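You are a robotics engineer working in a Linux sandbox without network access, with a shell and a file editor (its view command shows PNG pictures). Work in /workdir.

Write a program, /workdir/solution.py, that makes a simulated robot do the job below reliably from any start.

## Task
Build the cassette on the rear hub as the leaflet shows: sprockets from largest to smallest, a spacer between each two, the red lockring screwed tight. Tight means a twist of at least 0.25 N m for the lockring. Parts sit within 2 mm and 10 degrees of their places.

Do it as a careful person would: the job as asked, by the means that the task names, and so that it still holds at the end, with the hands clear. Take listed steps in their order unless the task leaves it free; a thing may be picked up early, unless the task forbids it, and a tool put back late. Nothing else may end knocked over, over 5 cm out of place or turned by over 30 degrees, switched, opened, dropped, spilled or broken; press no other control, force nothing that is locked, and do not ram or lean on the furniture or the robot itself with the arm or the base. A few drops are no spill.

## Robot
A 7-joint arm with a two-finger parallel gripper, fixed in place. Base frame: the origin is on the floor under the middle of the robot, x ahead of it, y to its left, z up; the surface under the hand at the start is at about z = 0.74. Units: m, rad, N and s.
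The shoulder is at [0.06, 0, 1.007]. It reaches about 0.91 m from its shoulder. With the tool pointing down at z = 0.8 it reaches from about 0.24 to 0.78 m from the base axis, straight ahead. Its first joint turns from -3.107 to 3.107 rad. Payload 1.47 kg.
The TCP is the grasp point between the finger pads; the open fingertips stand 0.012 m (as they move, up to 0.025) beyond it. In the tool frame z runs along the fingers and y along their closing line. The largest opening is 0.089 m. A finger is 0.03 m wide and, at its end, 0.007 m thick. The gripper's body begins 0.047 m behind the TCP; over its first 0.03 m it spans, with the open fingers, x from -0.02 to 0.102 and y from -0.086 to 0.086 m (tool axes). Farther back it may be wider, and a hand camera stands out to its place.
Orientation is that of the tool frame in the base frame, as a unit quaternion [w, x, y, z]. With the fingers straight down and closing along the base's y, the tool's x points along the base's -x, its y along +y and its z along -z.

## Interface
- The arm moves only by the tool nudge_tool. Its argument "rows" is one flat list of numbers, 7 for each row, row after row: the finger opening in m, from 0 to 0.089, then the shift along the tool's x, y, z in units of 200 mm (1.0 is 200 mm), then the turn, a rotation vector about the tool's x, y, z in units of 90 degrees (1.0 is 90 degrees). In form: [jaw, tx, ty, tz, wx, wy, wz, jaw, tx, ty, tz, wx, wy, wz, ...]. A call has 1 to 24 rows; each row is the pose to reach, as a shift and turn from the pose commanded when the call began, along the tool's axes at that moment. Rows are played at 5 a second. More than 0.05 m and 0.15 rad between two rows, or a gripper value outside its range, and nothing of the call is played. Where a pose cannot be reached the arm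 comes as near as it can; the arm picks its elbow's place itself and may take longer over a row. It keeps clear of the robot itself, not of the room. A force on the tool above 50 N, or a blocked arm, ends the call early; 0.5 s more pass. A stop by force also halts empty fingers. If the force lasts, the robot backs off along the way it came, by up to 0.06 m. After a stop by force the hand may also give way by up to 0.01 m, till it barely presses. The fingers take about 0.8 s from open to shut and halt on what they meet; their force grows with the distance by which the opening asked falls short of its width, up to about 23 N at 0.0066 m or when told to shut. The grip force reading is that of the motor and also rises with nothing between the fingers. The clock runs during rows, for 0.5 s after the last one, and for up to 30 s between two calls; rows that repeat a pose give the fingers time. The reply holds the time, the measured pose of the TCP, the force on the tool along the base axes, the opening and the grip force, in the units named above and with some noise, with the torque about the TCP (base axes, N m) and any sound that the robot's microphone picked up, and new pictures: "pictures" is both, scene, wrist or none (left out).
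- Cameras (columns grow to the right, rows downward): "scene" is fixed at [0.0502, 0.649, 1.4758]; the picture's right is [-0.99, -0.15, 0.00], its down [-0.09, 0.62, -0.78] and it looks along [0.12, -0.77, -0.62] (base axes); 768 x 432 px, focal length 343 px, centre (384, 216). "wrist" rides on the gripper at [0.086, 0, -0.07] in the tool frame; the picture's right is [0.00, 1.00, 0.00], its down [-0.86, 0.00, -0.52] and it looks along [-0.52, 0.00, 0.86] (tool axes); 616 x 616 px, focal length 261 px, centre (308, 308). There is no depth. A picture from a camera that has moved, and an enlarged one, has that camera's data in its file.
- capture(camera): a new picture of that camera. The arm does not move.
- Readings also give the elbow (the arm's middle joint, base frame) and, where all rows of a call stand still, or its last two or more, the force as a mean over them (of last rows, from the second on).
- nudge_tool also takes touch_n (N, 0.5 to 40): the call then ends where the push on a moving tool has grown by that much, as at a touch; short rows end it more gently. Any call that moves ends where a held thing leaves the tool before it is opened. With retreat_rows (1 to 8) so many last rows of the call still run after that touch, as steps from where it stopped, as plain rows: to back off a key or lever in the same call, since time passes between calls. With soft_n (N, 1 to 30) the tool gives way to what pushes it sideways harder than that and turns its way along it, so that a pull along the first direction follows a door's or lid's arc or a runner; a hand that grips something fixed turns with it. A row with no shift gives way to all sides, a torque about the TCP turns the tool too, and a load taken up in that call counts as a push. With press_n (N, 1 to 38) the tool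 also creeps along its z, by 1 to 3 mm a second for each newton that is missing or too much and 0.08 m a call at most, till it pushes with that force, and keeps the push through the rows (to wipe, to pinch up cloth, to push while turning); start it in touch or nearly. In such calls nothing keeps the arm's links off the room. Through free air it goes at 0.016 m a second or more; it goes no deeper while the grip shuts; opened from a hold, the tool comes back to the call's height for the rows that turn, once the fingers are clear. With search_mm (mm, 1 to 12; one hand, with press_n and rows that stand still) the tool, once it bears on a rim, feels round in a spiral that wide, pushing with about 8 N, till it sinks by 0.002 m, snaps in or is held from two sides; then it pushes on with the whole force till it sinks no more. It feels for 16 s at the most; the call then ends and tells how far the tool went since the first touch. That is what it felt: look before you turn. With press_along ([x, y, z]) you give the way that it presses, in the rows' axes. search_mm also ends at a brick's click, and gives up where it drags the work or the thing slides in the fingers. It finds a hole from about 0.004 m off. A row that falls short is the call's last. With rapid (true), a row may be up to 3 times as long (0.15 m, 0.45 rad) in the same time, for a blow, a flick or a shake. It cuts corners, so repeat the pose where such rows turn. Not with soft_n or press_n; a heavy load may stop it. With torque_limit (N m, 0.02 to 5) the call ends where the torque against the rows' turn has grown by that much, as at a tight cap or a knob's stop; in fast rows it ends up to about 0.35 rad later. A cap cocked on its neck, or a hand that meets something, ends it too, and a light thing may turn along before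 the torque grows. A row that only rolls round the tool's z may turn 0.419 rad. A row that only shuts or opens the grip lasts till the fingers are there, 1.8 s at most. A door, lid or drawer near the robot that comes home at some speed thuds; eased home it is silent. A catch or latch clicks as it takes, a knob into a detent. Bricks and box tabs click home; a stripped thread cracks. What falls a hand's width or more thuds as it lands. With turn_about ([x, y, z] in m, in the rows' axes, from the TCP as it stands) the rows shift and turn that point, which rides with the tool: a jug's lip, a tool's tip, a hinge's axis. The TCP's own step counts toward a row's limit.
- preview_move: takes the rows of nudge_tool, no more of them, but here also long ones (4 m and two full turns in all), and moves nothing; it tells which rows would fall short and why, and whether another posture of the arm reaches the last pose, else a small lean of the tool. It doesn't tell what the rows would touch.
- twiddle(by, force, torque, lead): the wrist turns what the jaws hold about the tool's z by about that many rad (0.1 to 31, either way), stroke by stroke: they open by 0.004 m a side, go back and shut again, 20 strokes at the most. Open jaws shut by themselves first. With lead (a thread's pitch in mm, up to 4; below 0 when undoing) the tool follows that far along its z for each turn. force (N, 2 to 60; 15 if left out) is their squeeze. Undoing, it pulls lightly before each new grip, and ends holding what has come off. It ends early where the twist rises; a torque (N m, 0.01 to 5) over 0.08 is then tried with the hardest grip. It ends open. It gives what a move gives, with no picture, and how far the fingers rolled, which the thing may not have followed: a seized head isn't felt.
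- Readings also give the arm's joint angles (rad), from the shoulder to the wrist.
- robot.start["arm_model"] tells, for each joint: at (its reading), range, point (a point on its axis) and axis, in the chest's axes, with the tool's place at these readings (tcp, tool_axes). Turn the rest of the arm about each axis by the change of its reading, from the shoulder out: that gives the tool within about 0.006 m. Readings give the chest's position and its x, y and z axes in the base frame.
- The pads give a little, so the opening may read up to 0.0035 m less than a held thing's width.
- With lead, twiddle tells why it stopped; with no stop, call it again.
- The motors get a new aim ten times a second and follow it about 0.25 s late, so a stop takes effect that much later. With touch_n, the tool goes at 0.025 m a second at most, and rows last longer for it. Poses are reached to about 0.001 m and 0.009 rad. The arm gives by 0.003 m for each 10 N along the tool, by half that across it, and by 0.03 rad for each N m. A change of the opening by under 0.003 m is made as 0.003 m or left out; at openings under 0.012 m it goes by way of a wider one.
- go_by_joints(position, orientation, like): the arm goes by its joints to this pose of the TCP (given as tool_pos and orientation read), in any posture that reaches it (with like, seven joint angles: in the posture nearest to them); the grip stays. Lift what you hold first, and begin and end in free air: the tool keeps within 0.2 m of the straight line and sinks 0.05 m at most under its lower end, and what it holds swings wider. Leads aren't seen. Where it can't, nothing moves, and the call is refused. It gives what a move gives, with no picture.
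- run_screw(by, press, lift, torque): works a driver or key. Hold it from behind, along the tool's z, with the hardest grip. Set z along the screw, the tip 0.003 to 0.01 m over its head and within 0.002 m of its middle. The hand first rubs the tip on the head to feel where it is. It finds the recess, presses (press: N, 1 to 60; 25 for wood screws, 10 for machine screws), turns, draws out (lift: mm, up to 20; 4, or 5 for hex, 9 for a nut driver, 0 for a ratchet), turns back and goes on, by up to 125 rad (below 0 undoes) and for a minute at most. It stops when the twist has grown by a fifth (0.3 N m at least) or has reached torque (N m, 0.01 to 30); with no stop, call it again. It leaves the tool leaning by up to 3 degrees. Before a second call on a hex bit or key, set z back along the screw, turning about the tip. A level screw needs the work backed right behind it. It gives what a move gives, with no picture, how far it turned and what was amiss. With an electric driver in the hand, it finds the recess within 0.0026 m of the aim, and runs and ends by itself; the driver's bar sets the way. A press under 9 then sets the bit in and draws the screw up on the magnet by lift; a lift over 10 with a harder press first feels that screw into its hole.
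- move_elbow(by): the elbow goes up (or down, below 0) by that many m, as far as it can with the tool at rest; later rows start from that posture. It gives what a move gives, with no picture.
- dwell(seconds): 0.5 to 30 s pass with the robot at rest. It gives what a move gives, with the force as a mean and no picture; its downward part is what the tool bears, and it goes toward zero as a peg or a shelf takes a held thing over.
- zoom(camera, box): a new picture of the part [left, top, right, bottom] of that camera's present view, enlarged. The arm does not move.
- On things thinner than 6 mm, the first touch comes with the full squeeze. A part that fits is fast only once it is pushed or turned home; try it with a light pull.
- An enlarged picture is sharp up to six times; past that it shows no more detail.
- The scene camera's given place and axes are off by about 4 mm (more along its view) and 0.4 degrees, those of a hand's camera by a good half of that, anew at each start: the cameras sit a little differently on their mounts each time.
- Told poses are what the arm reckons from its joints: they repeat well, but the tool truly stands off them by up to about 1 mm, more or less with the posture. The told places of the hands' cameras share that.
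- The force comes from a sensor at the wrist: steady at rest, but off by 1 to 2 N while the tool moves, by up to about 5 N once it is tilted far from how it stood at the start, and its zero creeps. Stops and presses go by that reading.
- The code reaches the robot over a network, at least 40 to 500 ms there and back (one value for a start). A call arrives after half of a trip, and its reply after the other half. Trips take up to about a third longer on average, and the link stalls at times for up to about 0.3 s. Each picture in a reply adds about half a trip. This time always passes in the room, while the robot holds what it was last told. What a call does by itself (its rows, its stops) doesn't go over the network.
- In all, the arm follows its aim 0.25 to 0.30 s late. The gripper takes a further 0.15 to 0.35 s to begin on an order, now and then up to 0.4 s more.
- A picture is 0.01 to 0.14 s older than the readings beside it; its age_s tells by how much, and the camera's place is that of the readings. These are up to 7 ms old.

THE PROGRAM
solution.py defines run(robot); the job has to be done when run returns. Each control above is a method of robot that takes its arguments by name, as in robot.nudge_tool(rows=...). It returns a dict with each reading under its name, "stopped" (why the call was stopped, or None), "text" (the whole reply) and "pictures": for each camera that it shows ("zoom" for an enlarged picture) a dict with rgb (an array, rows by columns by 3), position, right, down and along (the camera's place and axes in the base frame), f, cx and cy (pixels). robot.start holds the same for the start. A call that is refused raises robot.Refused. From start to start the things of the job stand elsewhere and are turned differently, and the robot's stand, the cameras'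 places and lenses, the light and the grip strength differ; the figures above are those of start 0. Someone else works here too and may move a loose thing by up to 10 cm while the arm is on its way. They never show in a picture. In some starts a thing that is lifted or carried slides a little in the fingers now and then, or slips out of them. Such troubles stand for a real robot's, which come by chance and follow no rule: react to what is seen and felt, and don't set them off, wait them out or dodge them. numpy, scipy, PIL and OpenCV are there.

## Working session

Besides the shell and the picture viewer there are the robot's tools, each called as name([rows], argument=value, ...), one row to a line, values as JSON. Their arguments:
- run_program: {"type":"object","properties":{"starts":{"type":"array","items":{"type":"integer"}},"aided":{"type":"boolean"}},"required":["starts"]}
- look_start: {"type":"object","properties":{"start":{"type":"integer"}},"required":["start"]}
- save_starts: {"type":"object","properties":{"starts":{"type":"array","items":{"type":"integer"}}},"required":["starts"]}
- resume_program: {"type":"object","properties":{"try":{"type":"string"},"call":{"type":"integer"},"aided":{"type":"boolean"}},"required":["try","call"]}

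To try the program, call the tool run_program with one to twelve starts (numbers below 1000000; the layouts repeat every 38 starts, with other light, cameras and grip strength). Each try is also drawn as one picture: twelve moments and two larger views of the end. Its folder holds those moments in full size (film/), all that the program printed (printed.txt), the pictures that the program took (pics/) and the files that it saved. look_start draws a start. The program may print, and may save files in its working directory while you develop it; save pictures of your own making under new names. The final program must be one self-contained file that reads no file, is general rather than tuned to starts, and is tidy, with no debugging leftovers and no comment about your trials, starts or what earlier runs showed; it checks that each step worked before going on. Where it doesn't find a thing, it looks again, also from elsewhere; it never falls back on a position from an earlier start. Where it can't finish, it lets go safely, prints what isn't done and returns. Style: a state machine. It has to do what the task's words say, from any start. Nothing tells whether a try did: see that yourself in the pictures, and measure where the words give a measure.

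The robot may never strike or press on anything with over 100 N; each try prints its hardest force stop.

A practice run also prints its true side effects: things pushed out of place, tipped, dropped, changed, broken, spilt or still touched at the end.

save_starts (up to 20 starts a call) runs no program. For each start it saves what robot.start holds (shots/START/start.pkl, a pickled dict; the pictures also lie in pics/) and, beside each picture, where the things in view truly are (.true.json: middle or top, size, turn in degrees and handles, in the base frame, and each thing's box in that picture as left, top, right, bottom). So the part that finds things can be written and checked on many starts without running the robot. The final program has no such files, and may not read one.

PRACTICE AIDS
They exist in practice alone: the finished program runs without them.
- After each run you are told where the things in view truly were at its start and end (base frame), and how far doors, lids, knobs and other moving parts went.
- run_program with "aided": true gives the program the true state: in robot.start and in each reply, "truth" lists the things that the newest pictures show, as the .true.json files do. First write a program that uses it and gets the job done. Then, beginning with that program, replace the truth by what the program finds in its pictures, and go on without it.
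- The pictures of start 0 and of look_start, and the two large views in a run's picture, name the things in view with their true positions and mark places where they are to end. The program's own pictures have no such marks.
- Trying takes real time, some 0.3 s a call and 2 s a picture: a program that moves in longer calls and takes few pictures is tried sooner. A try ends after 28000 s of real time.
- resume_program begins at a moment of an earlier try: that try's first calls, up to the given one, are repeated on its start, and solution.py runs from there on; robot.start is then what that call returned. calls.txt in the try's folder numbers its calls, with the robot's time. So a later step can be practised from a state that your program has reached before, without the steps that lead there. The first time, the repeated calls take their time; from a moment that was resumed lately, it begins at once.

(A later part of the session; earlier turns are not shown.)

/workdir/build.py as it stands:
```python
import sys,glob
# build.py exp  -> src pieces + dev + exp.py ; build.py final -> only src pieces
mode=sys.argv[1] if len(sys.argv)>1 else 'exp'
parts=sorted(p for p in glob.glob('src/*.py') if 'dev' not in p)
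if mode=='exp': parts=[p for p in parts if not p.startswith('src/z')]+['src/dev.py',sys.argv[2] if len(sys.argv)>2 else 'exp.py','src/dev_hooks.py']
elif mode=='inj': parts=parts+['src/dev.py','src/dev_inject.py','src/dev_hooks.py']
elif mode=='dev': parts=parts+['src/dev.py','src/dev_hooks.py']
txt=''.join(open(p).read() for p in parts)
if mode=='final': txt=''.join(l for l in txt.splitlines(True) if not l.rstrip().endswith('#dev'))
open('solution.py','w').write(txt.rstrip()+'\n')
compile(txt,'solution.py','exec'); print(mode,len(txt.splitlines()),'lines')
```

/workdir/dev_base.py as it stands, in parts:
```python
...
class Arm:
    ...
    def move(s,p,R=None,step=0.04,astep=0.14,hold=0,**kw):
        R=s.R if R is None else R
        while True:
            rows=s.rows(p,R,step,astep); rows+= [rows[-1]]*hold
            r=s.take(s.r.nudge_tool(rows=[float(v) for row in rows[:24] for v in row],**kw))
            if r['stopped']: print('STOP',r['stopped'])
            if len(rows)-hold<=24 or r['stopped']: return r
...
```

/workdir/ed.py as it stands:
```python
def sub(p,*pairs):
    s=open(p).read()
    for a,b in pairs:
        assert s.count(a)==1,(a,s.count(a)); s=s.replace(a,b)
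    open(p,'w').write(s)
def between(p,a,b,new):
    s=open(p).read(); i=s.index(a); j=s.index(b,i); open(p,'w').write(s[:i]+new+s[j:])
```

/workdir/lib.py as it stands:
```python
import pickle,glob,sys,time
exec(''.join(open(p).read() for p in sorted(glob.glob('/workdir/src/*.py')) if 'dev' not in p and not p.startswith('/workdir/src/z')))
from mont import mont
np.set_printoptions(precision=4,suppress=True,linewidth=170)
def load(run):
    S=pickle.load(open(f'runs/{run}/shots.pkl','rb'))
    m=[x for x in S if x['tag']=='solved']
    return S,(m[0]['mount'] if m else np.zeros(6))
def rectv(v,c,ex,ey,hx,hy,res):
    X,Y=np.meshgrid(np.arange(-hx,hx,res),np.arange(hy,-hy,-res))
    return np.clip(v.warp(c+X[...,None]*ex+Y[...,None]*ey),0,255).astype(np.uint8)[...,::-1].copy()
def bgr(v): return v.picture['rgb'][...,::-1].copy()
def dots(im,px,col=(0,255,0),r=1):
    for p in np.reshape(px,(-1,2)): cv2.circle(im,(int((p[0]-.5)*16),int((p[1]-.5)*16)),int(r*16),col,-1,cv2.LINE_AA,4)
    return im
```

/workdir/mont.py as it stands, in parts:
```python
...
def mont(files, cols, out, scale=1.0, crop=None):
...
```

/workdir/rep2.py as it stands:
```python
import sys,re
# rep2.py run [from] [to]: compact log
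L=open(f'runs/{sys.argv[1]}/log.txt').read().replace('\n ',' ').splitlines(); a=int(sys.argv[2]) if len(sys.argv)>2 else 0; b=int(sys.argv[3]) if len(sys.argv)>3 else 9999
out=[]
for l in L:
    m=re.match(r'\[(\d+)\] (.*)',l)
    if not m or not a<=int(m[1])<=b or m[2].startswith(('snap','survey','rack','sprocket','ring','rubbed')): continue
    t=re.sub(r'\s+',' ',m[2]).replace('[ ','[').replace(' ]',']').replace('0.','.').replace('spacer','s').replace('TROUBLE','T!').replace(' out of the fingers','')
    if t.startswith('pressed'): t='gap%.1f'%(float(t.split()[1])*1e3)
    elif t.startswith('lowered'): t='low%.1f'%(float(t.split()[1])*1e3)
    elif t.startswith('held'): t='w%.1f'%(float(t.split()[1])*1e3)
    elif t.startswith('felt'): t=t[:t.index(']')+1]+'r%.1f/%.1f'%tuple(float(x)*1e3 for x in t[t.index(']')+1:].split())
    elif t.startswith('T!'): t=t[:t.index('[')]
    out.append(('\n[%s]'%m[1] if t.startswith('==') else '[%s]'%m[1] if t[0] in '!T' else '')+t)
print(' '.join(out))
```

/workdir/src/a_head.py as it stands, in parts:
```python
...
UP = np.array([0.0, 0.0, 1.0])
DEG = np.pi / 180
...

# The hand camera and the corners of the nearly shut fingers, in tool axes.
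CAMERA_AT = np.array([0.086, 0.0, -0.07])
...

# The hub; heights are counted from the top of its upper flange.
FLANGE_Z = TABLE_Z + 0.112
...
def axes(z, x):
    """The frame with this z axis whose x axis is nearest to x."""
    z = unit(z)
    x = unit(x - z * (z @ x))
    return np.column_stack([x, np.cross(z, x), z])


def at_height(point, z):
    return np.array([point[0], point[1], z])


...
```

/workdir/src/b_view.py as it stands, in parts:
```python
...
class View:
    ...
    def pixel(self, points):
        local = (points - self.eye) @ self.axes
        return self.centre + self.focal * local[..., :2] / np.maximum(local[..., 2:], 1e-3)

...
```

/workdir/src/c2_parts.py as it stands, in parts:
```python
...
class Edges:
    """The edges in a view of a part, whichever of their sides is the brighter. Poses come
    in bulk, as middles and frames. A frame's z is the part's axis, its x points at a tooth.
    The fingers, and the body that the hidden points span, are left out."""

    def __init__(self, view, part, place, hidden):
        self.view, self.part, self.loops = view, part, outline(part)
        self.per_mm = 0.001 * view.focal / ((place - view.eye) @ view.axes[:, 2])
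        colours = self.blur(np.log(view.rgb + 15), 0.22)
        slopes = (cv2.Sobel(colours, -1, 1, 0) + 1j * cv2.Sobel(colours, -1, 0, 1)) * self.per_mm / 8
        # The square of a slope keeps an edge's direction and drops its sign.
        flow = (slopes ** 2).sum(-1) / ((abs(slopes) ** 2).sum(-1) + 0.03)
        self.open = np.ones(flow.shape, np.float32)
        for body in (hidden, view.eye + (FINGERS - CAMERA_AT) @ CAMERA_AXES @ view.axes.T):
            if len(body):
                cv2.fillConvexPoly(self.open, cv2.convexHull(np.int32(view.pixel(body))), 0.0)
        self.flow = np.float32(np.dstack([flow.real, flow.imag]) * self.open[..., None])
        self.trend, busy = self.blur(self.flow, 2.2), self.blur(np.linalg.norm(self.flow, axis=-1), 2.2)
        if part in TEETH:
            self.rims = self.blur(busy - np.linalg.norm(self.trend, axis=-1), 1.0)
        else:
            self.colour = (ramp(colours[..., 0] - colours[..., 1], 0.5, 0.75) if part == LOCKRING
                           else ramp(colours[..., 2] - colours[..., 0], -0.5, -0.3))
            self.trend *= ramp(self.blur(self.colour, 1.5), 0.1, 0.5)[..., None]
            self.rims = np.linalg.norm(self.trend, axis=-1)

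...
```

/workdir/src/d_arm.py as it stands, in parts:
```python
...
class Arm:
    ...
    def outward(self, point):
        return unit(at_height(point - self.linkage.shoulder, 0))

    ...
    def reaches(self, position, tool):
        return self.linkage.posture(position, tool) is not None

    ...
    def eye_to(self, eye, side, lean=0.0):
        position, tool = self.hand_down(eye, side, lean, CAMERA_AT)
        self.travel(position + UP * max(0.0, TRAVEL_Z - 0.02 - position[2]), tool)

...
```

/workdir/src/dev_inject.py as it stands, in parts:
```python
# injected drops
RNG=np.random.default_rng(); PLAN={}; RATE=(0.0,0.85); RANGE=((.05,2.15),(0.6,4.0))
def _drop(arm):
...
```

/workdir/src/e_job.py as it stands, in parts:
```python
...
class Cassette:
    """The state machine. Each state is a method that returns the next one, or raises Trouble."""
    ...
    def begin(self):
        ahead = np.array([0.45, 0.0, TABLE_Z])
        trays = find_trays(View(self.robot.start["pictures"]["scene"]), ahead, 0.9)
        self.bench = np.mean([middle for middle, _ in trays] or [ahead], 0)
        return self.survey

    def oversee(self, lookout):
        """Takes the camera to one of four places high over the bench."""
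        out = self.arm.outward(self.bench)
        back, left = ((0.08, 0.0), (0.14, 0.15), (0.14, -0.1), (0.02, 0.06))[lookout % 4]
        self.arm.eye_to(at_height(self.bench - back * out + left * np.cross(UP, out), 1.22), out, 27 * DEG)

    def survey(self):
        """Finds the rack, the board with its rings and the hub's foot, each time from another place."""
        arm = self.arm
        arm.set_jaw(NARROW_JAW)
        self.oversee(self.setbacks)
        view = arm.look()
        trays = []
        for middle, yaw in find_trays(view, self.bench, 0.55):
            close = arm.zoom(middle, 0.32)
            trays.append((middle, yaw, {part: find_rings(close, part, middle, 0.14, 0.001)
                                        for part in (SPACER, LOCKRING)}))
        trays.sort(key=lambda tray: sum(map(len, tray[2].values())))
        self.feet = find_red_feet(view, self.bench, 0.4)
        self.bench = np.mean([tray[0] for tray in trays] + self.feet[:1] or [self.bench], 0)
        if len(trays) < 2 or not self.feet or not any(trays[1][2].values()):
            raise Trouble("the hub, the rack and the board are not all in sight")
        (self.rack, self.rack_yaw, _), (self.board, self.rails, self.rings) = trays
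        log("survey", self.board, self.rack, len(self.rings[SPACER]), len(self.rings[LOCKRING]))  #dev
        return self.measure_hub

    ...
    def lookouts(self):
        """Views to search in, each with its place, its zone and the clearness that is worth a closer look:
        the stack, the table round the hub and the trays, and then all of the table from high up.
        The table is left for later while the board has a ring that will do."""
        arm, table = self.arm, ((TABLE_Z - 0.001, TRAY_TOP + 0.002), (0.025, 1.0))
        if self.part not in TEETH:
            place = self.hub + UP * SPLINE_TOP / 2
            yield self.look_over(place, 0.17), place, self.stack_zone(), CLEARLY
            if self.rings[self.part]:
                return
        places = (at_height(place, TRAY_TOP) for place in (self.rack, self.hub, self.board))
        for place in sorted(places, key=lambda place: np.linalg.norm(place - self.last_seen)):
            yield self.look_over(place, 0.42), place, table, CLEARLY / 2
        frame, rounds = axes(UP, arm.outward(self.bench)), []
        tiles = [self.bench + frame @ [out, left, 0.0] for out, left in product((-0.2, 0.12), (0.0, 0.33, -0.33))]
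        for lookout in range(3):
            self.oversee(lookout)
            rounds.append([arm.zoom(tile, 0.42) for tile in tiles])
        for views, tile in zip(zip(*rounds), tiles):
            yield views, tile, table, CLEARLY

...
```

View /workdir/v/f.png

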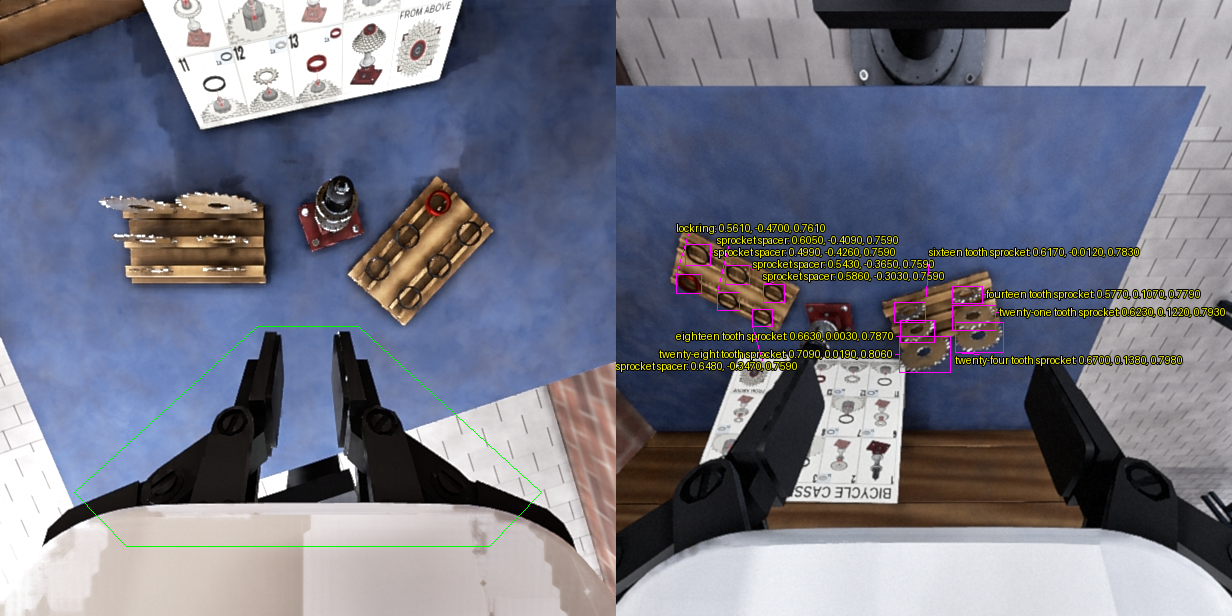

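View /workdir/runs/053_start159/film.png

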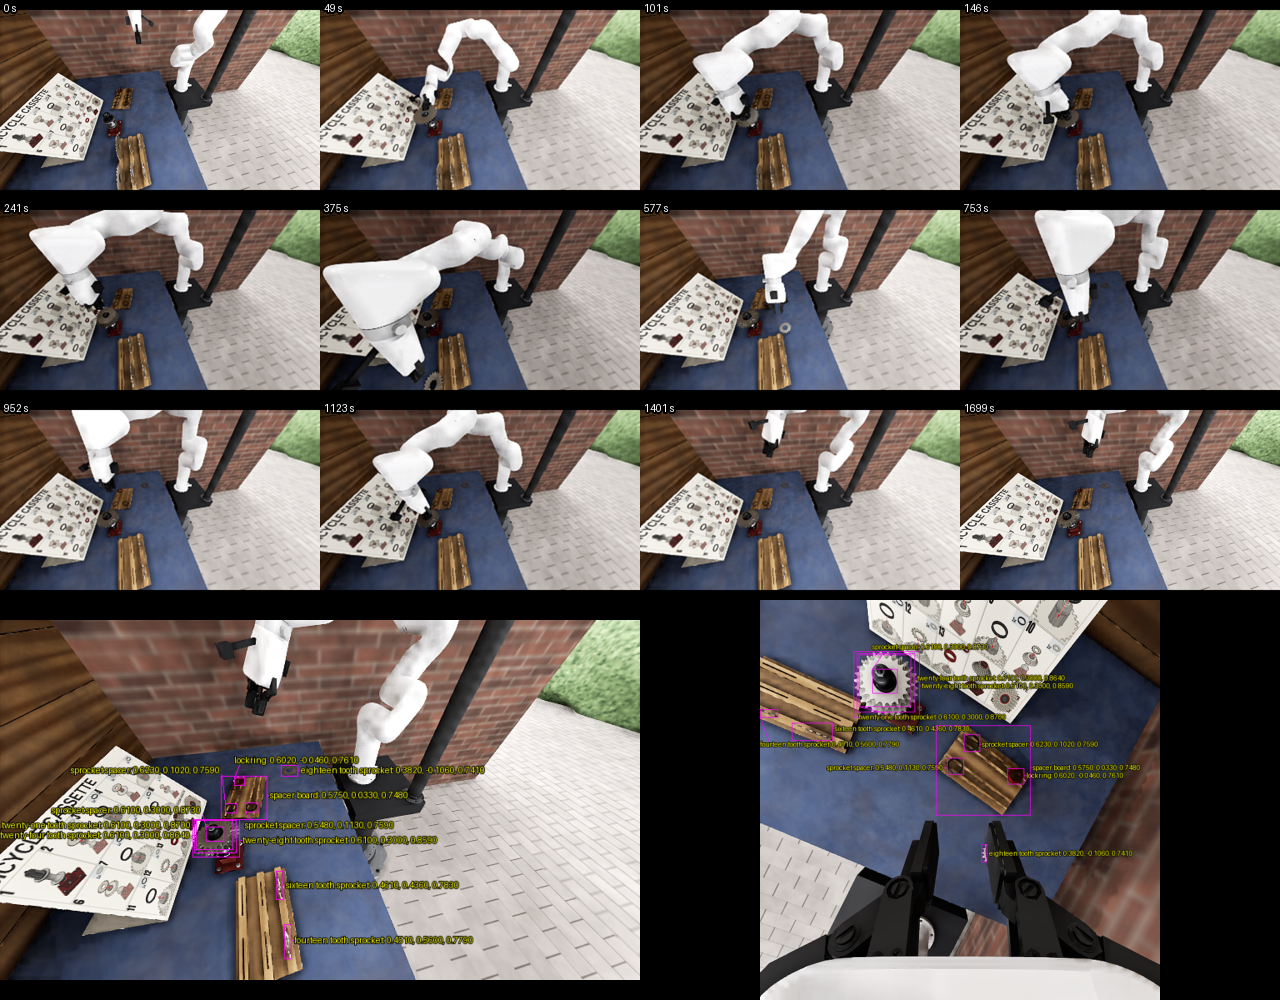

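```bash
cd /workdir; python3 - <<'EOF'
from ed import *
between('src/a_head.py',"# The hand camera and the corners","# The hub; heights",'''# The hand camera in tool axes, and the right half of the hand's outline in its picture, in focal lengths.
CAMERA_AT = np.array([0.086, 0.0, -0.07])
CAMERA_AXES = np.array([[0.0, -0.855, -0.519], [1.0, 0.0, 0.0], [0.0, -0.519, 0.855]])
HAND_OUTLINE = np.array([(0.19, 0.07), (0.26, 0.35), (0.39, 0.39), (0.55, 0.59), (1.3, 0.85), (1.3, 1.3)])

''')
p='src/c2_parts.py'
between(p,"        for body in (hidden,","        self.flow = np",'''        hand = view.centre + view.focal * np.r_[HAND_OUTLINE, HAND_OUTLINE[::-1] * [-1, 1]]
        cv2.fillPoly(self.open, [np.int32(hand)], 0.0)
        if len(hidden):
            cv2.fillConvexPoly(self.open, cv2.convexHull(np.int32(view.pixel(hidden))), 0.0)
''')
sub(p,("The fingers, and the body that","The hand, and the body that"))
p='src/e_job.py'
between(p,"    def oversee(self","    def survey(",'''    def oversee(self, lookout):
        """Takes the camera to one of nine places high over the bench. The hand is turned
        three ways, so that it hides another part of the table each time."""
        out = self.arm.outward(self.bench)
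        back, aside = (0.08, 0.14, 0.02)[lookout // 3 % 3], (0, 1, -1)[lookout % 3] * np.cross(UP, out)
        eye = at_height(self.bench - back * out + 0.12 * aside, 1.22)
        self.arm.eye_to(eye, out + aside, (6 if lookout % 3 else 27) * DEG)

''')
sub(p,("            self.oversee(lookout)\n","            self.oversee(3 * self.setbacks + lookout)\n"))
EOF
cat > t15.py <<'EOF'
# coverage of the high lookouts
from lib import *
import json
ims=[]
for d in sorted(glob.glob('shots/*/start.pkl'),key=lambda s:int(s.split('/')[1]))[:38]:
    st=pickle.load(open(d,'rb'))
    class R: start=st
    J=Cassette(R); J.begin(); A=J.arm
    def travel(p,t): assert A.reaches(p,t); A.position,A.axes=p,t
    A.travel=travel
    f=st['pictures']['wrist']['f']; hand=np.float32(308+f*np.r_[HAND_OUTLINE,HAND_OUTLINE[::-1]*[-1,1]]); M=np.ones((616,616),np.float32); cv2.fillPoly(M,[np.int32(hand)],0.)
    X,Y=np.meshgrid(np.arange(0,.9,.005),np.arange(-.8,.8,.005)); P=np.dstack([X,Y,X*0+.74])
    out=A.outward(J.bench); rel=(P-J.bench)@axes(UP,out); zone=(X>.25)&(np.hypot(X-.06,Y)<.76)&(abs(rel[...,1])<.5)&(rel[...,0]<.2)
    res=[]
    for sb in range(3):
        N=np.zeros(X.shape)
        for k in range(3):
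            J.oversee(3*sb+k); L=((P-A.position)@A.axes-CAMERA_AT)@CAMERA_AXES; px=np.float32(308+f*L[...,:2]/np.maximum(L[...,2:],1e-3))
            N+=cv2.erode(cv2.remap(M,px[...,0],px[...,1],cv2.INTER_NEAREST),np.ones((9,9)))
        res.append('%.2f/%.2f'%((N[zone]>0).mean(),(N[zone]>1).mean()))
        if sb==0 and len(ims)<12: ims.append(cv2.rotate(np.uint8(np.dstack([N*80,N*80,N*80*zone+60*zone]).clip(0,255)),cv2.ROTATE_90_COUNTERCLOCKWISE)[:,::-1].copy())
    print(d.split('/')[1],*res,end=' | ')
mont(ims,4,'v/m.png')
EOF
python3 t15.py
```

```text
0 0.99/0.83 1.00/0.92 0.97/0.75 | 1 1.00/0.96 1.00/0.99 1.00/0.89 | 2 1.00/0.86 1.00/0.94 1.00/0.77 | 3 1.00/0.92 1.00/0.97 1.00/0.83 | 4 0.98/0.78 0.99/0.87 0.96/0.70 | 5 1.00/0.84 1.00/0.92 0.99/0.75 | 6 1.00/0.93 1.00/0.98 1.00/0.85 | 7 0.97/0.83 0.99/0.91 0.95/0.75 | 8 0.99/0.87 1.00/0.95 0.97/0.79 | 9 1.00/0.89 1.00/0.96 0.99/0.80 | 10 1.00/0.81 1.00/0.90 0.98/0.72 | 11 0.99/0.86 1.00/0.94 0.97/0.78 | 12 1.00/0.92 1.00/0.97 0.98/0.84 | 13 1.00/0.88 1.00/0.95 0.98/0.79 | 14 0.95/0.78 0.97/0.86 0.93/0.70 | 15 1.00/0.82 1.00/0.90 0.98/0.72 | 16 0.99/0.78 1.00/0.87 0.97/0.69 | 17 0.99/0.84 1.00/0.92 0.98/0.75 | 18 1.00/0.85 1.00/0.93 0.99/0.76 | 19 1.00/0.95 1.00/0.99 1.00/0.88 | 20 0.99/0.87 1.00/0.95 0.98/0.79 | 21 0.89/0.72 0.92/0.78 0.87/0.65 | 22 0.79/0.59 0.82/0.65 0.76/0.52 | 23 0.99/0.88 1.00/0.95 0.98/0.80 | 24 1.00/0.91 1.00/0.97 0.99/0.82 | 25 1.00/0.82 1.00/0.90 0.99/0.72 | 26 1.00/0.90 1.00/0.96 0.99/0.82 | 27 1.00/0.82 1.00/0.91 0.99/0.73 | 28 1.00/0.89 1.00/0.96 1.00/0.80 | 29 0.99/0.88 1.00/0.95 0.98/0.80 | 30 1.00/0.95 1.00/0.99 1.00/0.88 | 31 1.00/0.95 1.00/0.99 0.99/0.88 | 32 1.00/0.90 1.00/0.97 1.00/0.81 | 33 1.00/0.90 1.00/0.96 0.98/0.81 | 34 1.00/0.87 1.00/0.95 0.99/0.78 | 35 0.99/0.87 1.00/0.94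 0.97/0.79 | 36 1.00/0.92 1.00/0.97 0.99/0.84 | 37 1.00/0.97 1.00/1.00 1.00/0.91 | 
```

```bash
cd /workdir; rm -rf src_v5; cp -r src src_v5; sed -i 's/RATE=(0.0,0.85)/RATE=(0.25,0.5)/' src/dev_inject.py; python3 build.py inj
```

```text
inj 1645 lines
```

run_program(starts=[125,126,118,135,159,128], aided=true)

```text
start 125: the program ran to its end; ended at 1649 s after 692 calls; force stops 0; side effects: none; picture: runs/054_start125/film.png
truly, at the start (base frame, m): twenty-eight tooth sprocket middle [0.526, 0.34, 0.806], turned -124.0 degrees; sprocket spacer middle [0.598, 0.082, 0.759], turned -110.0 degrees; twenty-four tooth sprocket middle [0.596, 0.444, 0.798], turned -124.0 degrees; sprocket spacer middle [0.572, 0.012, 0.759], turned -110.0 degrees; twenty-one tooth sprocket middle [0.555, 0.472, 0.793], turned -124.0 degrees; sprocket spacer middle [0.546, -0.058, 0.759], turned -110.0 degrees; eighteen tooth sprocket middle [0.485, 0.368, 0.787], turned -124.0 degrees; sprocket spacer middle [0.67, 0.056, 0.759], turned -110.0 degrees; sixteen tooth sprocket middle [0.445, 0.395, 0.783], turned -124.0 degrees; sprocket spacer middle [0.644, -0.015, 0.759], turned -110.0 degrees; fourteen tooth sprocket middle [0.515, 0.498, 0.779], turned -124.0 degrees; lockring middle [0.618, -0.085, 0.761], turned -110.0 degrees; spacer board middle [0.608, -0.001, 0.748], turned -110.0 degrees
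truly, at the end (base frame, m): twenty-eight tooth sprocket middle [0.61, 0.2, 0.859], turned 150.0 degrees; twenty-four tooth sprocket middle [0.61, 0.2, 0.864], turned -170.0 degrees; sprocket spacer middle [0.695, 0.173, 0.742], turned 172.0 degrees; twenty-one tooth sprocket middle [0.61, 0.201, 0.87], turned -89.0 degrees; eighteen tooth sprocket middle [0.61, 0.2, 0.875], turned -169.0 degrees; sixteen tooth sprocket middle [0.61, 0.2, 0.881], turned -170.0 degrees; fourteen tooth sprocket middle [0.512, 0.5, 0.779], turned -124.0 degrees; lockring middle [0.618, -0.086, 0.761], turned -110.0 degrees; leaflet middle [0.856, 0.122, 0.873], turned -86.0 degrees; spacer board middle [0.608, -0.002, 0.748], turned -110.0 degrees; sprocket rack middle [0.516, 0.419, 0.751], turned -124.0 degrees
28-tooth sprocket: it slipped out of the fingers
spacer: it slipped out of the fingers (test)
spacer: it has shifted in the fingers
21-tooth sprocket: it slipped out of the fingers
21-tooth sprocket: it slipped out of the fingers
21-tooth sprocket: it slipped out of the fingers
spacer: it slipped out of the fingers (test)
spacer: it slipped out of the fingers (test)
spacer: the hand met something
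spacer: the hand met something
spacer: the hand met something
spacer: the fingers met something
spacer: the hand met something
spacer: the hand met something
spacer: the fingers met something
spacer: the fingers did not close on it
spacer: the hand cannot get at it
Not done: spacer, 14-tooth sprocket, lockring.

start 126: the program ran to its end; ended at 1493 s after 623 calls; force stops 0; side effects: none; picture: runs/054_start126/film.png
truly, at the start (base frame, m): twenty-eight tooth sprocket middle [0.516, -0.094, 0.806], turned -126.0 degrees; sprocket spacer middle [0.516, -0.285, 0.759], turned -98.0 degrees; twenty-four tooth sprocket middle [0.589, 0.007, 0.798], turned -126.0 degrees; sprocket spacer middle [0.505, -0.359, 0.759], turned -98.0 degrees; twenty-one tooth sprocket middle [0.549, 0.036, 0.793], turned -126.0 degrees; sprocket spacer middle [0.494, -0.433, 0.759], turned -98.0 degrees; eighteen tooth sprocket middle [0.476, -0.066, 0.787], turned -126.0 degrees; sprocket spacer middle [0.591, -0.296, 0.759], turned -98.0 degrees; sixteen tooth sprocket middle [0.437, -0.038, 0.783], turned -126.0 degrees; sprocket spacer middle [0.58, -0.37, 0.759], turned -98.0 degrees; fourteen tooth sprocket middle [0.51, 0.064, 0.779], turned -126.0 degrees; lockring middle [0.57, -0.444, 0.761], turned -98.0 degrees; sprocket rack middle [0.513, -0.018, 0.751], turned -126.0 degrees
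truly, at the end (base frame, m): twenty-eight tooth sprocket middle [0.61, -0.15, 0.859], turned 149.0 degrees; twenty-four tooth sprocket middle [0.61, -0.15, 0.864], turned 150.0 degrees; twenty-one tooth sprocket middle [0.61, -0.15, 0.87], turned 150.0 degrees; eighteen tooth sprocket middle [0.61, -0.15, 0.875], turned 150.0 degrees; sixteen tooth sprocket middle [0.61, -0.15, 0.881], turned 150.0 degrees; fourteen tooth sprocket middle [0.61, -0.15, 0.886], turned 149.0 degrees; lockring middle [0.61, -0.15, 0.892], turned 116.0 degrees; sprocket rack middle [0.512, -0.018, 0.751], turned -125.0 degrees; leaflet middle [0.875, -0.229, 0.873], turned -103.0 degrees; spacer board middle [0.543, -0.369, 0.748], turned -99.0 degrees
spacer: it slipped out of the fingers (test)
spacer: it slipped out of the fingers (test)
spacer: it slipped out of the fingers (test)
lockring: it slipped out of the fingers (test)
The cassette is built and its lockring is tight.

start 118: the program ran to its end; ended at 1576 s after 671 calls; force stops 0; side effects: none; picture: runs/054_start118/film.png
truly, at the start (base frame, m): twenty-eight tooth sprocket middle [0.725, -0.084, 0.806], turned -109.0 degrees; sprocket spacer middle [0.485, -0.336, 0.759], turned -61.0 degrees; twenty-four tooth sprocket middle [0.766, 0.034, 0.798], turned -109.0 degrees; sprocket spacer middle [0.521, -0.402, 0.759], turned -61.0 degrees; twenty-one tooth sprocket middle [0.719, 0.051, 0.793], turned -109.0 degrees; sprocket spacer middle [0.557, -0.468, 0.759], turned -61.0 degrees; eighteen tooth sprocket middle [0.679, -0.068, 0.787], turned -109.0 degrees; sprocket spacer middle [0.551, -0.3, 0.759], turned -61.0 degrees; sixteen tooth sprocket middle [0.633, -0.052, 0.783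], turned -109.0 degrees; sprocket spacer middle [0.587, -0.365, 0.759], turned -61.0 degrees; fourteen tooth sprocket middle [0.674, 0.066, 0.779], turned -109.0 degrees; lockring middle [0.624, -0.431, 0.761], turned -61.0 degrees
truly, at the end (base frame, m): twenty-eight tooth sprocket middle [0.66, -0.25, 0.859], turned 111.0 degrees; twenty-four tooth sprocket middle [0.66, -0.25, 0.864], turned 149.0 degrees; twenty-one tooth sprocket middle [0.66, -0.25, 0.87], turned -132.0 degrees; eighteen tooth sprocket middle [0.66, -0.25, 0.875], turned 111.0 degrees; sixteen tooth sprocket middle [0.66, -0.25, 0.881], turned 109.0 degrees; fourteen tooth sprocket middle [0.66, -0.25, 0.886], turned 111.0 degrees; lockring middle [0.66, -0.25, 0.892], turned -1.0 degrees; spacer board middle [0.557, -0.387, 0.748], turned -61.0 degrees; leaflet middle [0.949, -0.308, 0.873], turned -98.0 degrees; sprocket rack middle [0.695, -0.013, 0.751], turned -111.0 degrees
28-tooth sprocket: it slipped out of the fingers (test)
28-tooth sprocket: the axle is not felt in its bore
spacer: it has shifted in the fingers
21-tooth sprocket: it slipped out of the fingers (test)
lockring: it slipped out of the fingers (test)
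The cassette is built and its lockring is tight.

start 135: the program ran to its end; ended at 440 s after 212 calls; force stops 0; side effects: none; picture: runs/054_start135/film.png
truly, at the start (base frame, m): twenty-eight tooth sprocket middle [0.315, 0.596, 0.806], turned -11.0 degrees; sprocket spacer middle [0.49, 0.312, 0.759], turned -41.0 degrees; twenty-four tooth sprocket middle [0.192, 0.618, 0.798], turned -11.0 degrees; sprocket spacer middle [0.547, 0.263, 0.759], turned -41.0 degrees; twenty-one tooth sprocket middle [0.183, 0.569, 0.793], turned -11.0 degrees; sprocket spacer middle [0.604, 0.214, 0.759], turned -41.0 degrees; eighteen tooth sprocket middle [0.306, 0.547, 0.787], turned -11.0 degrees; sprocket spacer middle [0.54, 0.369, 0.759], turned -41.0 degrees; sixteen tooth sprocket middle [0.298, 0.5, 0.783], turned -10.0 degrees; sprocket spacer middle [0.596, 0.32, 0.759], turned -41.0 degrees; fourteen tooth sprocket middle [0.175, 0.522, 0.779], turned -10.0 degrees; lockring middle [0.653, 0.272, 0.761], turned -41.0 degrees; spacer board middle [0.572, 0.292, 0.748], turned -41.0 degrees
truly, at the end (base frame, m): twenty-eight tooth sprocket middle [0.502, 0.502, 0.859], turned -165.0 degrees; sprocket spacer middle [0.49, 0.312, 0.759], turned -41.0 degrees; twenty-four tooth sprocket middle [0.203, 0.678, 0.804], turned -14.0 degrees; sprocket spacer middle [0.547, 0.263, 0.759], turned -41.0 degrees; twenty-one tooth sprocket middle [0.198, 0.654, 0.792], turned -8.0 degrees; sprocket spacer middle [0.502, 0.502, 0.862], turned 113.0 degrees; eighteen tooth sprocket middle [0.322, 0.63, 0.787], turned -9.0 degrees; sprocket spacer middle [0.54, 0.369, 0.759], turned -41.0 degrees; sixteen tooth sprocket middle [0.316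, 0.583, 0.783], turned -8.0 degrees; sprocket spacer middle [0.596, 0.32, 0.759], turned -41.0 degrees; fourteen tooth sprocket middle [0.192, 0.603, 0.779], turned -8.0 degrees; lockring middle [0.653, 0.272, 0.761], turned -41.0 degrees; sprocket rack middle [0.263, 0.64, 0.751], turned -9.0 degrees
24-tooth sprocket: it slipped out of the fingers (test)
24-tooth sprocket: the fingers did not close on it
24-tooth sprocket: the fingers did not close on it
24-tooth sprocket: the hand cannot get at it
24-tooth sprocket: the hand cannot get at it
24-tooth sprocket: the hand cannot get at it
24-tooth sprocket: the hand cannot get at it
24-tooth sprocket: the hand cannot get at it
24-tooth sprocket: the hand cannot get at it
Not done: 24-tooth sprocket, spacer, 21-tooth sprocket, spacer, 18-tooth sprocket, spacer, 16-tooth sprocket, spacer, 14-tooth sprocket, lockring.

start 159: the program ran to its end; ended at 1885 s after 822 calls; force stops 0; side effects: none; picture: runs/054_start159/film.png
truly, at the start (base frame, m): twenty-eight tooth sprocket middle [0.559, 0.444, 0.806], turned -86.0 degrees; sprocket spacer middle [0.548, 0.113, 0.759], turned -98.0 degrees; twenty-four tooth sprocket middle [0.548, 0.568, 0.798], turned -86.0 degrees; sprocket spacer middle [0.537, 0.039, 0.759], turned -98.0 degrees; twenty-one tooth sprocket middle [0.499, 0.564, 0.793], turned -86.0 degrees; sprocket spacer middle [0.527, -0.035, 0.759], turned -98.0 degrees; eighteen tooth sprocket middle [0.51, 0.44, 0.787], turned -86.0 degrees; sprocket spacer middle [0.623, 0.102, 0.759], turned -98.0 degrees; sixteen tooth sprocket middle [0.462, 0.436, 0.783], turned -85.0 degrees; sprocket spacer middle [0.613, 0.028, 0.759], turned -98.0 degrees; fourteen tooth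 sprocket middle [0.451, 0.56, 0.779], turned -85.0 degrees; lockring middle [0.602, -0.046, 0.761], turned -98.0 degrees; spacer board middle [0.575, 0.033, 0.748], turned -98.0 degrees
truly, at the end (base frame, m): twenty-eight tooth sprocket middle [0.61, 0.3, 0.859], turned -170.0 degrees; twenty-four tooth sprocket middle [0.61, 0.3, 0.864], turned -170.0 degrees; twenty-one tooth sprocket middle [0.61, 0.301, 0.87], turned -170.0 degrees; eighteen tooth sprocket middle [0.61, 0.3, 0.875], turned -170.0 degrees; sixteen tooth sprocket middle [0.61, 0.3, 0.881], turned 110.0 degrees; fourteen tooth sprocket middle [0.61, 0.3, 0.886], turned -172.0 degrees; lockring middle [0.61, 0.3, 0.892], turned -29.0 degrees; leaflet middle [0.832, 0.236, 0.873], turned -93.0 degrees; sprocket rack middle [0.509, 0.5, 0.751], turned -85.0 degrees; spacer board middle [0.57, 0.034, 0.748], turned -97.0 degrees
28-tooth sprocket: it slipped out of the fingers (test)
spacer: it slipped out of the fingers (test)
spacer: it has shifted in the fingers
spacer: it has shifted in the fingers
16-tooth sprocket: it slipped out of the fingers
16-tooth sprocket: it slipped out of the fingers
16-tooth sprocket: it slipped out of the fingers
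16-tooth sprocket: it slipped out of the fingers
16-tooth sprocket: the fingers met something
16-tooth sprocket: the fingers met something
16-tooth sprocket: it slipped out of the fingers
16-tooth sprocket: the fingers did not close on it
spacer: it slipped out of the fingers (test)
lockring: it slipped out of the fingers (test)
The cassette is built and its lockring is tight.

start 128: the program ran to its end; ended at 1494 s after 703 calls; force stops 0; side effects: cs spacer1 on the floor; picture: runs/054_start128/film.png
truly, at the start (base frame, m): twenty-eight tooth sprocket middle [0.527, 0.427, 0.806], turned -105.0 degrees; sprocket spacer middle [0.53, 0.221, 0.759], turned -89.0 degrees; twenty-four tooth sprocket middle [0.559, 0.548, 0.798], turned -105.0 degrees; sprocket spacer middle [0.531, 0.146, 0.759], turned -89.0 degrees; twenty-one tooth sprocket middle [0.511, 0.56, 0.793], turned -105.0 degrees; sprocket spacer middle [0.531, 0.071, 0.759], turned -89.0 degrees; eighteen tooth sprocket middle [0.48, 0.439, 0.787], turned -105.0 degrees; sprocket spacer middle [0.606, 0.222, 0.759], turned -89.0 degrees; sixteen tooth sprocket middle [0.433, 0.452, 0.783], turned -105.0 degrees; sprocket spacer middle [0.607, 0.147, 0.759], turned -89.0 degrees; fourteen tooth sprocket middle [0.465, 0.573, 0.779], turned -105.0 degrees; lockring middle [0.608, 0.072, 0.761], turned -89.0 degrees
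truly, at the end (base frame, m): twenty-eight tooth sprocket middle [0.61, 0.4, 0.859], turned 148.0 degrees; twenty-four tooth sprocket middle [0.61, 0.4, 0.864], turned -170.0 degrees; twenty-one tooth sprocket middle [0.61, 0.4, 0.87], turned 30.0 degrees; eighteen tooth sprocket middle [0.61, 0.4, 0.875], turned -170.0 degrees; sixteen tooth sprocket middle [0.61, 0.4, 0.881], turned -169.0 degrees; fourteen tooth sprocket middle [0.467, 0.583, 0.779], turned -105.0 degrees; lockring middle [0.608, 0.072, 0.761], turned -89.0 degrees; leaflet middle [0.849, 0.389, 0.873], turned -74.0 degrees; sprocket rack middle [0.497, 0.506, 0.751], turned -105.0 degrees; spacer board middle [0.569, 0.147, 0.748], turned -89.0 degrees
28-tooth sprocket: it slipped out of the fingers (test)
spacer: it slipped out of the fingers (test)
21-tooth sprocket: it slipped out of the fingers (test)
21-tooth sprocket: the fingers did not close on it
spacer: the hand cannot get at it
spacer: the hand cannot get at it
spacer: the hand cannot get at it
spacer: the hand cannot get at it
spacer: the hand cannot get at it
spacer: the hand cannot get at it
spacer: the hand cannot get at it
spacer: the hand cannot get at it
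spacer: the hand cannot get at it
Not done: spacer, 14-tooth sprocket, lockring.
```

```bash
cd /workdir; python3 rep2.py 054_start135 70 215 | cut -c1-420; echo; python3 rep2.py 054_start125 520 700 | cut -c1-330
```

```text
felt [.1 .8 .]r13.0/0.1 low13.9 gap-0.3 
[84]== part 24 grip [.0085 .0486 -.9988] 17.0668 .0192 [95]!DROP .7402 [.1917 .615 .9881] [95]T! pick_standing it slipped (test)  
[97]== part 24 [103]!true [([.187, .589, .804], 125)] [107]!glimpse 24 [.1875 .5895 .8036] .3246 [111]!close 24 [.1877 .5892 .8047] 54.8111 .3892 grip [.0371 .21 -.977] 169.9744 .0097 [118]T! pick_standing the fingers did not close on it  
[121]== part 24 [123]!true [([.195, .637, .804], 116)] [127]!close 24 [.1962 .6376 .8044] 64.3137 .2217 [131]!glimpse 24 [.1987 .6365 .8046] .1679 [137]!close 24 [.1961 .6377 .8047] 63.9562 .3743 grip [.0553 .3079 -.9498] 169.8114 .0148 [140]!met .0427 .0058 [144]T! pick_standing the fingers did not close on it  
[147]== part 24 [149]!true [([.203, .678, .804], 117)] [155]!close 24 [.2038 .6781 .8052] 64.1114 .1954 [159]!glimpse 24 [.2013 .6539 .7898] .123 [165]!close 24 [.2039 .6785 .8047] 63.382 .3177 [165]T! pick_standing the hand cannot get at it  
[166]== part 24 [168]!true [([.203, .678, .804], 117)] [174]!close 24 [.2037 .6788 .8039] 63.3292 .3348 [174]T! pick_standing the hand cannot get at it  
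[175]== part 24 [177]!true [([.203, .678, .804], 117)] [183]!close 24 [.2038 .6784 .8045] 63.3715 .3394 [183]T! pick_standing the hand cannot get at it  
[184]== part 24 [186]!true [([.203, .678, .804], 117)] [192]!close 24 [.2039 .6787 .8043] 63.2764 .3503 [192]T! pick_standing the hand cannot get at it  
[193]== part 24 [195]!true [([.203, .678, .804], 117)] [201]!close 24 [.2038 .6786 .8044] 63.3154 .3626 [201]T! pick_standing the hand cannot get at it  
[202]== part 24 [204]!true [([.203, .678, .804], 117)] [210]!close 24 [.2041 .6786 .8046] 63.2956 .3258 [210]T! pick_standing the hand cannot get at it  [211]!true [([.203, .678, .804], 117)] [211]!GIVEUP 24

felt [2. -. .]r12.9/0.1 low30.6 gap-0.1 gap0.0 gap-0.1 
[539]== part 16 grip [.0685 -.0466 -.9966] 55.7398 .0685 low49.3 felt [. -. 1.4]r12.3/0.2 low39.3 gap0.2 
[571]== part s [573]!true [([.714, .176, .742], 0)] [579]!glimpse s [.6308 .222 .9192] .1587 [583]!glimpse s [.7142 .1779 .7418] .4327 [587]!close s [.713 .177 .7444] 2.3227 .4723 grip [-.0853 .0694 -.9939] -2.8354 .0082 [591]T! pick_lying the hand met something  
[594]== part s [596]!true [([.714, .176, .742], 0)] [600]!close s [.7134 .1771 .7442] 3.1443 .4997 grip [-.0983 .4906 -.8658] -81.6891 .0067 [604]T! pick_lying the hand met something  
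[607]== part s [609]!true [([.714, .176, .742], 0)] [613]!close s [.7131 .177 .7441] 2.9027 .5043 grip [-.099 .0579 -.9934] -5.7623 .0086 [616]T! pick_lying the hand met something  
[619]== part s [621]!true [([.714, .176, .742], 0)] [625]!close s [.7133 .1771 .7444] 2.9284 .491 grip [-.0991 .4905 -.8658] -81.7261 .0068 [629]!floor .0067 [629]T! pick_lying the fingers met something  
[632]== part s [634]!true [([.714, .176, .742], 0)] [638]!close s [.7132 .1773 .7444] 2.7626 .5005 grip [-.0845 .0715 -.9939] -2.8456 .0083 [641]T! pick_lying the hand met something  
[644]== part s [646]!true [([.714, .176, .742], 0)] [650]!close s [.7133 .1772 .7438] 2.7273 .5055 grip [-.099 .0579 -.9934] -5.7204 .0087 [653]T! pick_lying the hand met something  
[656]== part s [658]!true [([.714, .176, .742], 0)] [662]!close s [.7131 .1771 .7443] 2.8807 .4686 grip [-.1415 .1588 -.9771] -35.4913 .0064 [666]!floor .0056 [666]T! pick_lying the fingers met something  
[669]== part s [671]!true [([.714, .176, .742], 0)] [675]!close s [.7134 .1771 .7442] 3.2971 .5058 grip [-.1068 .4893 -.8656] -81.9881 .0076 [679]!floor .0015 [681]T! pick_lying the fingers did not close on it  
[684]== part s [686]!true [([.695, .173, .742], 0)] [690]!close s [.6944 .1745 .744] 2.2281 .4761 [690]T! pick_lying the hand cannot get at it  [691]!true [([.695, .173, .742], 0)] [691]!GIVEUP s
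```

```bash
cd /workdir; python3 rep2.py 054_start128 540 640 | cut -c1-420; echo; python3 rep2.py 054_start159 380 600 | cut -c1-300
```

```text
[540]!true [] [548]!glimpse s [.6657 .408 .9095] .1663 [554]!glimpse s [.7542 .56 .7559] .3707 [562]!glimpse s [.6352 .4038 .7693] .2344 [566]!close s [.6356 .4355 .7677] 8.3826 .193 [570]!glimpse s [.5153 .0468 .747] .1378 [574]!close s [.5644 .0097 .7475] 19.3334 .1701 [595]!glimpse s [.5283 .3886 .7513] .1844 [595]!glimpse s [-.0776 .186 .7829] .2147 [595]!glimpse s [.6272 .2462 .7507] .1567 [595]!glimpse s [.7481
[603]== part s [605]!true [] [611]!close s [.7641 .5427 .76] 77.742 .3467 [611]T! pick_lying the hand cannot get at it  
[613]== part s [615]!true [] [623]!glimpse s [.6302 .4444 .898] .1462 [629]!glimpse s [.7544 .56 .756] .3664 [637]!glimpse s [.6358 .4042 .7689] .2352

low50.0 felt [2.5 . .]r13.0/0.2 low30.7 gap-0.3 gap-0.1 gap-0.1 
[406]== part 16 grip [.0014 .0001 -1.] 94.9255 .0691 [417]T! pick_standing it slipped  
[420]== part 16 grip [.086 .0074 -.9963] 94.8867 .069 [431]T! pick_standing it slipped  
[433]== part 16 grip [.0007 .0001 -1.] 94.7269 .0674 [444]T! pick_standing it slipped  
[445]== part 16 [451]!true [([.424, .435, .753], 160)] [457]!glimpse 16 [.4236 .436 .7537] .6392 [461]!close 16 [.4236 .4359 .7543] 19.9145 .6801 grip [-.0884 .0648 -.994] -4.2629 .0276 w16.8 [467]T! pick_lying it slipped  
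[470]== part 16 [472]!true [([.416, .436, .746], 172)] [476]!close 16 [.4159 .4369 .7479] 7.7112 .645 grip [.0221 .4269 -.904] -72.9921 .0237 [480]!floor .0096 [480]T! pick_lying the fingers met something  
[483]== part 16 [485]!true [([.416, .436, .746], 172)] [489]!close 16 [.416 .4368 .7474] 7.5305 .6024 grip [.3654 -.3301 -.8704] 122.7603 .0205 [493]!floor .0102 [493]T! pick_lying the fingers met something  
[496]== part 16 [498]!true [([.416, .436, .746], 172)] [502]!close 16 [.416 .4366 .7477] 7.6779 .7064 grip [-.2178 -.2479 -.944] 34.2231 .0244 w17.5 [509]T! pick_lying it slipped  
[512]== part 16 [514]!true [([.423, .445, .753], 160)] [518]!close 16 [.4222 .4466 .7537] 19.4288 .6705 grip [.6549 .2172 -.7238] 32.2138 .0251 [523]T! pick_lying the fingers did not close on it  
[526]== part 16 [528]!true [([.427, .437, .753], 160)] [532]!close 16 [.4262 .4384 .7547] 19.5505 .6 grip [-.0743 .1658 -.9834] -17.1415 .0327 w18.5 low46.3 low43.7 gap0.1 
[553]== part s [555]!true [([.598, .015, .759], 0)] [561]!glimpse s [.6333 .2473 .8845] .173 [567]!glimpse s [.6283 .2855 .7716] .2564 [573]!close s [.6348 .3312 .7481] 21.7645 .198 [577]!glimpse s [.7979 .4064 .7648] .3812 [583]!close s [.7939 .4169 .7641] 79.5263 .2654 [587]!glimpse s [.5978 .0162
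```

```bash
cd /workdir; f(){ awk -v a=$2 -v b=$3 '$1>=a && $1<=b' runs/$1/trace.txt | sed 's/nudge_tool/n/; s/ J .*\]//; s/T \[[^]]*\] //' | cut -c1-${4:-190}; echo; }; f 054_start135 113 118; f 054_start159 414 417 230;  f 054_start159 429 431 230; f 054_start159 442 444 230; grep -h "TROUBLE.*slipped" runs/054_start125/log.txt runs/054_start159/log.txt | grep -v test | cut -c1-120; python3 rep2.py 054_start125 190 330 | cut -c1-260
```

```text
113 n {'touch_n': 3.0} (19, [24.0, 0.0, -20.1, 92.0, 0.0, 0.0, 0.0]) -> 245.8 [0.1824, 0.56, 0.8809] F [0.2, 0.2, -0.2] w 0.0239 J   
114 n {'touch_n': 3.0} (14, [24.0, 0.0, -0.0, 40.9, 0.0, 0.0, 0.0]) -> 249.3 [0.1839, 0.5682, 0.8413] F [0.0, -0.2, -0.3] w 0.0239 J   
115 n {'touch_n': 3.0} (6, [24.0, -0.0, 17.0, -5.8, 4.1, -0.0, -0.0]) -> 251.3 [0.1863, 0.5838, 0.8507] F [-0.1, 0.1, -0.2] w 0.0239 J   
116 n {'touch_n': 3.0} (7, [24.0, 0.0, 18.3, -3.3, 4.2, 0.0, -0.0]) -> 253.5 [0.1898, 0.6003, 0.8558] F [-0.1, -1.4, -0.6] w 0.0239 J   
117 n {'touch_n': 3.0} (7, [24.0, 0.0, 18.2, -0.7, 4.1, -0.0, 0.0]) -> 255.6 [0.1928, 0.6187, 0.8584] F [-0.2, -1.2, 0.6] w 0.0239 J   
118 n {} (3, [0.0, 0.0, 0.0, 0.0, 0.0, 0.0, 0.0]) -> 257.6 [0.1928, 0.6186, 0.8592] F [0.18, -0.86, 0.95] w 0.0084 J   

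414 n {'touch_n': 3.0} (9, [24.0, -0.0, -0.0, 24.8, 0.0, 0.0, 0.0]) -> 956.3 [0.4621, 0.4373, 0.8277] F [-0.1, -0.6, 0.4] w 0.0244 J   
415 n {} (3, [0.0, 0.0, 0.0, 0.0, 0.0, 0.0, 0.0]) -> 958.1 [0.4618, 0.4373, 0.8275] F [-0.43, -0.7, 0.33] w 0.002 J   
416 n {} (7, [0.0, -0.0, -0.0, -25.0, 0.0, 0.0, 0.0]) -> 960.1 [0.4615, 0.4366, 0.8521] F [-0.14, -0.62, -0.34] w 0.002 J   
417 n {} (10, [0.0, 0.0, 0.3, -177.8, 0.0, 0.0, 0.0]) -> 961.4 [0.4612, 0.4366, 0.9201] F [0.0, -0.5, 0.0] w 0.0 J  stopped in row 4: the held thing left the tool; the commanded pose is now the measured one 

429 n {} (3, [0.0, 0.0, 0.0, 0.0, 0.0, 0.0, 0.0]) -> 983.5 [0.454, 0.4355, 0.827] F [-0.15, -0.58, 0.37] w 0.002 J   
430 n {} (7, [0.0, -0.0, -0.0, -25.0, 0.0, 0.0, 0.0]) -> 985.5 [0.4524, 0.4358, 0.8521] F [-0.14, -0.66, -0.25] w 0.002 J   
431 n {} (10, [0.0, 0.0, 15.4, -177.7, 0.0, 0.0, 0.0]) -> 987.1 [0.4523, 0.4356, 0.9746] F [-0.4, -0.8, 0.6] w 0.0 J  stopped in row 6: the held thing left the tool; the commanded pose is now the measured one 

442 n {} (3, [0.0, 0.0, 0.0, 0.0, 0.0, 0.0, 0.0]) -> 1007.4 [0.4615, 0.4375, 0.8264] F [-0.77, -0.73, 0.35] w 0.002 J   
443 n {} (7, [0.0, -0.0, -0.0, -25.0, 0.0, 0.0, 0.0]) -> 1009.4 [0.4618, 0.4376, 0.8515] F [-0.35, -0.51, -0.15] w 0.002 J   
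444 n {} (10, [0.0, 0.0, 0.1, -178.8, 0.0, 0.0, 0.0]) -> 1011.7 [0.4614, 0.4384, 1.0304] F [-0.45, -0.75, 0.64] w 0.0 J  stopped in row 10: the held thing left the tool; the commanded pose is now the measured one thud

[28] TROUBLE pick_standing it slipped out of the fingers [0.523  0.3421 1.0307] 42.4
[265] TROUBLE pick_standing it slipped out of the fingers [0.5476 0.4772 0.9848] 641.6
[291] TROUBLE carry_flat it slipped out of the fingers [0.6424 0.3293 0.9883] 693.9
[323] TROUBLE pick_lying it slipped out of the fingers [0.6724 0.3663 0.7776] 768.4
[417] TROUBLE pick_standing it slipped out of the fingers [0.4612 0.4366 0.9201] 961.4
[431] TROUBLE pick_standing it slipped out of the fingers [0.4523 0.4356 0.9746] 987.1
[444] TROUBLE pick_standing it slipped out of the fingers [0.4614 0.4384 1.0304] 1011.7
[467] TROUBLE pick_lying it slipped out of the fingers [0.4097 0.461  0.7905] 1051.9
[509] TROUBLE pick_lying it slipped out of the fingers [0.4438 0.4367 0.8756] 1141.8
gap0.1 
[191]== part s grip [. . -1.] -111.0 .0327 w41.2 low50.1 [208]!axle not felt [208]T! fit_flat it has shifted in the fingers  
[216]== part s grip [. . -1.] -111.0 .0327 w41.2 low49.7 felt [1.5 -. .]r13.1/0.2 low19.5 gap-0.1 gap-0.1 gap0.1 
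[254]== part 21 grip [.0693 -.0471 -.9965] 55.8311 .0289 [265]T! pick_standing it slipped  
[267]== part 21 [273]!true [([.639, .441, .754], 17)] [277]!glimpse 21 [.6393 .4414 .754] .633 [281]!close 21 [.6392 .4417 .7548] 16.479 .6838 grip [.1433 -.0483 -.9885] 151.8738 .0261 w28.3 [291]T! carry_flat it slipped  gap-5.6 gap-5.2 [307]!true [([.648, .3
[326]== part 21 [328]!true [([.65, .389, .741], 0)]
```

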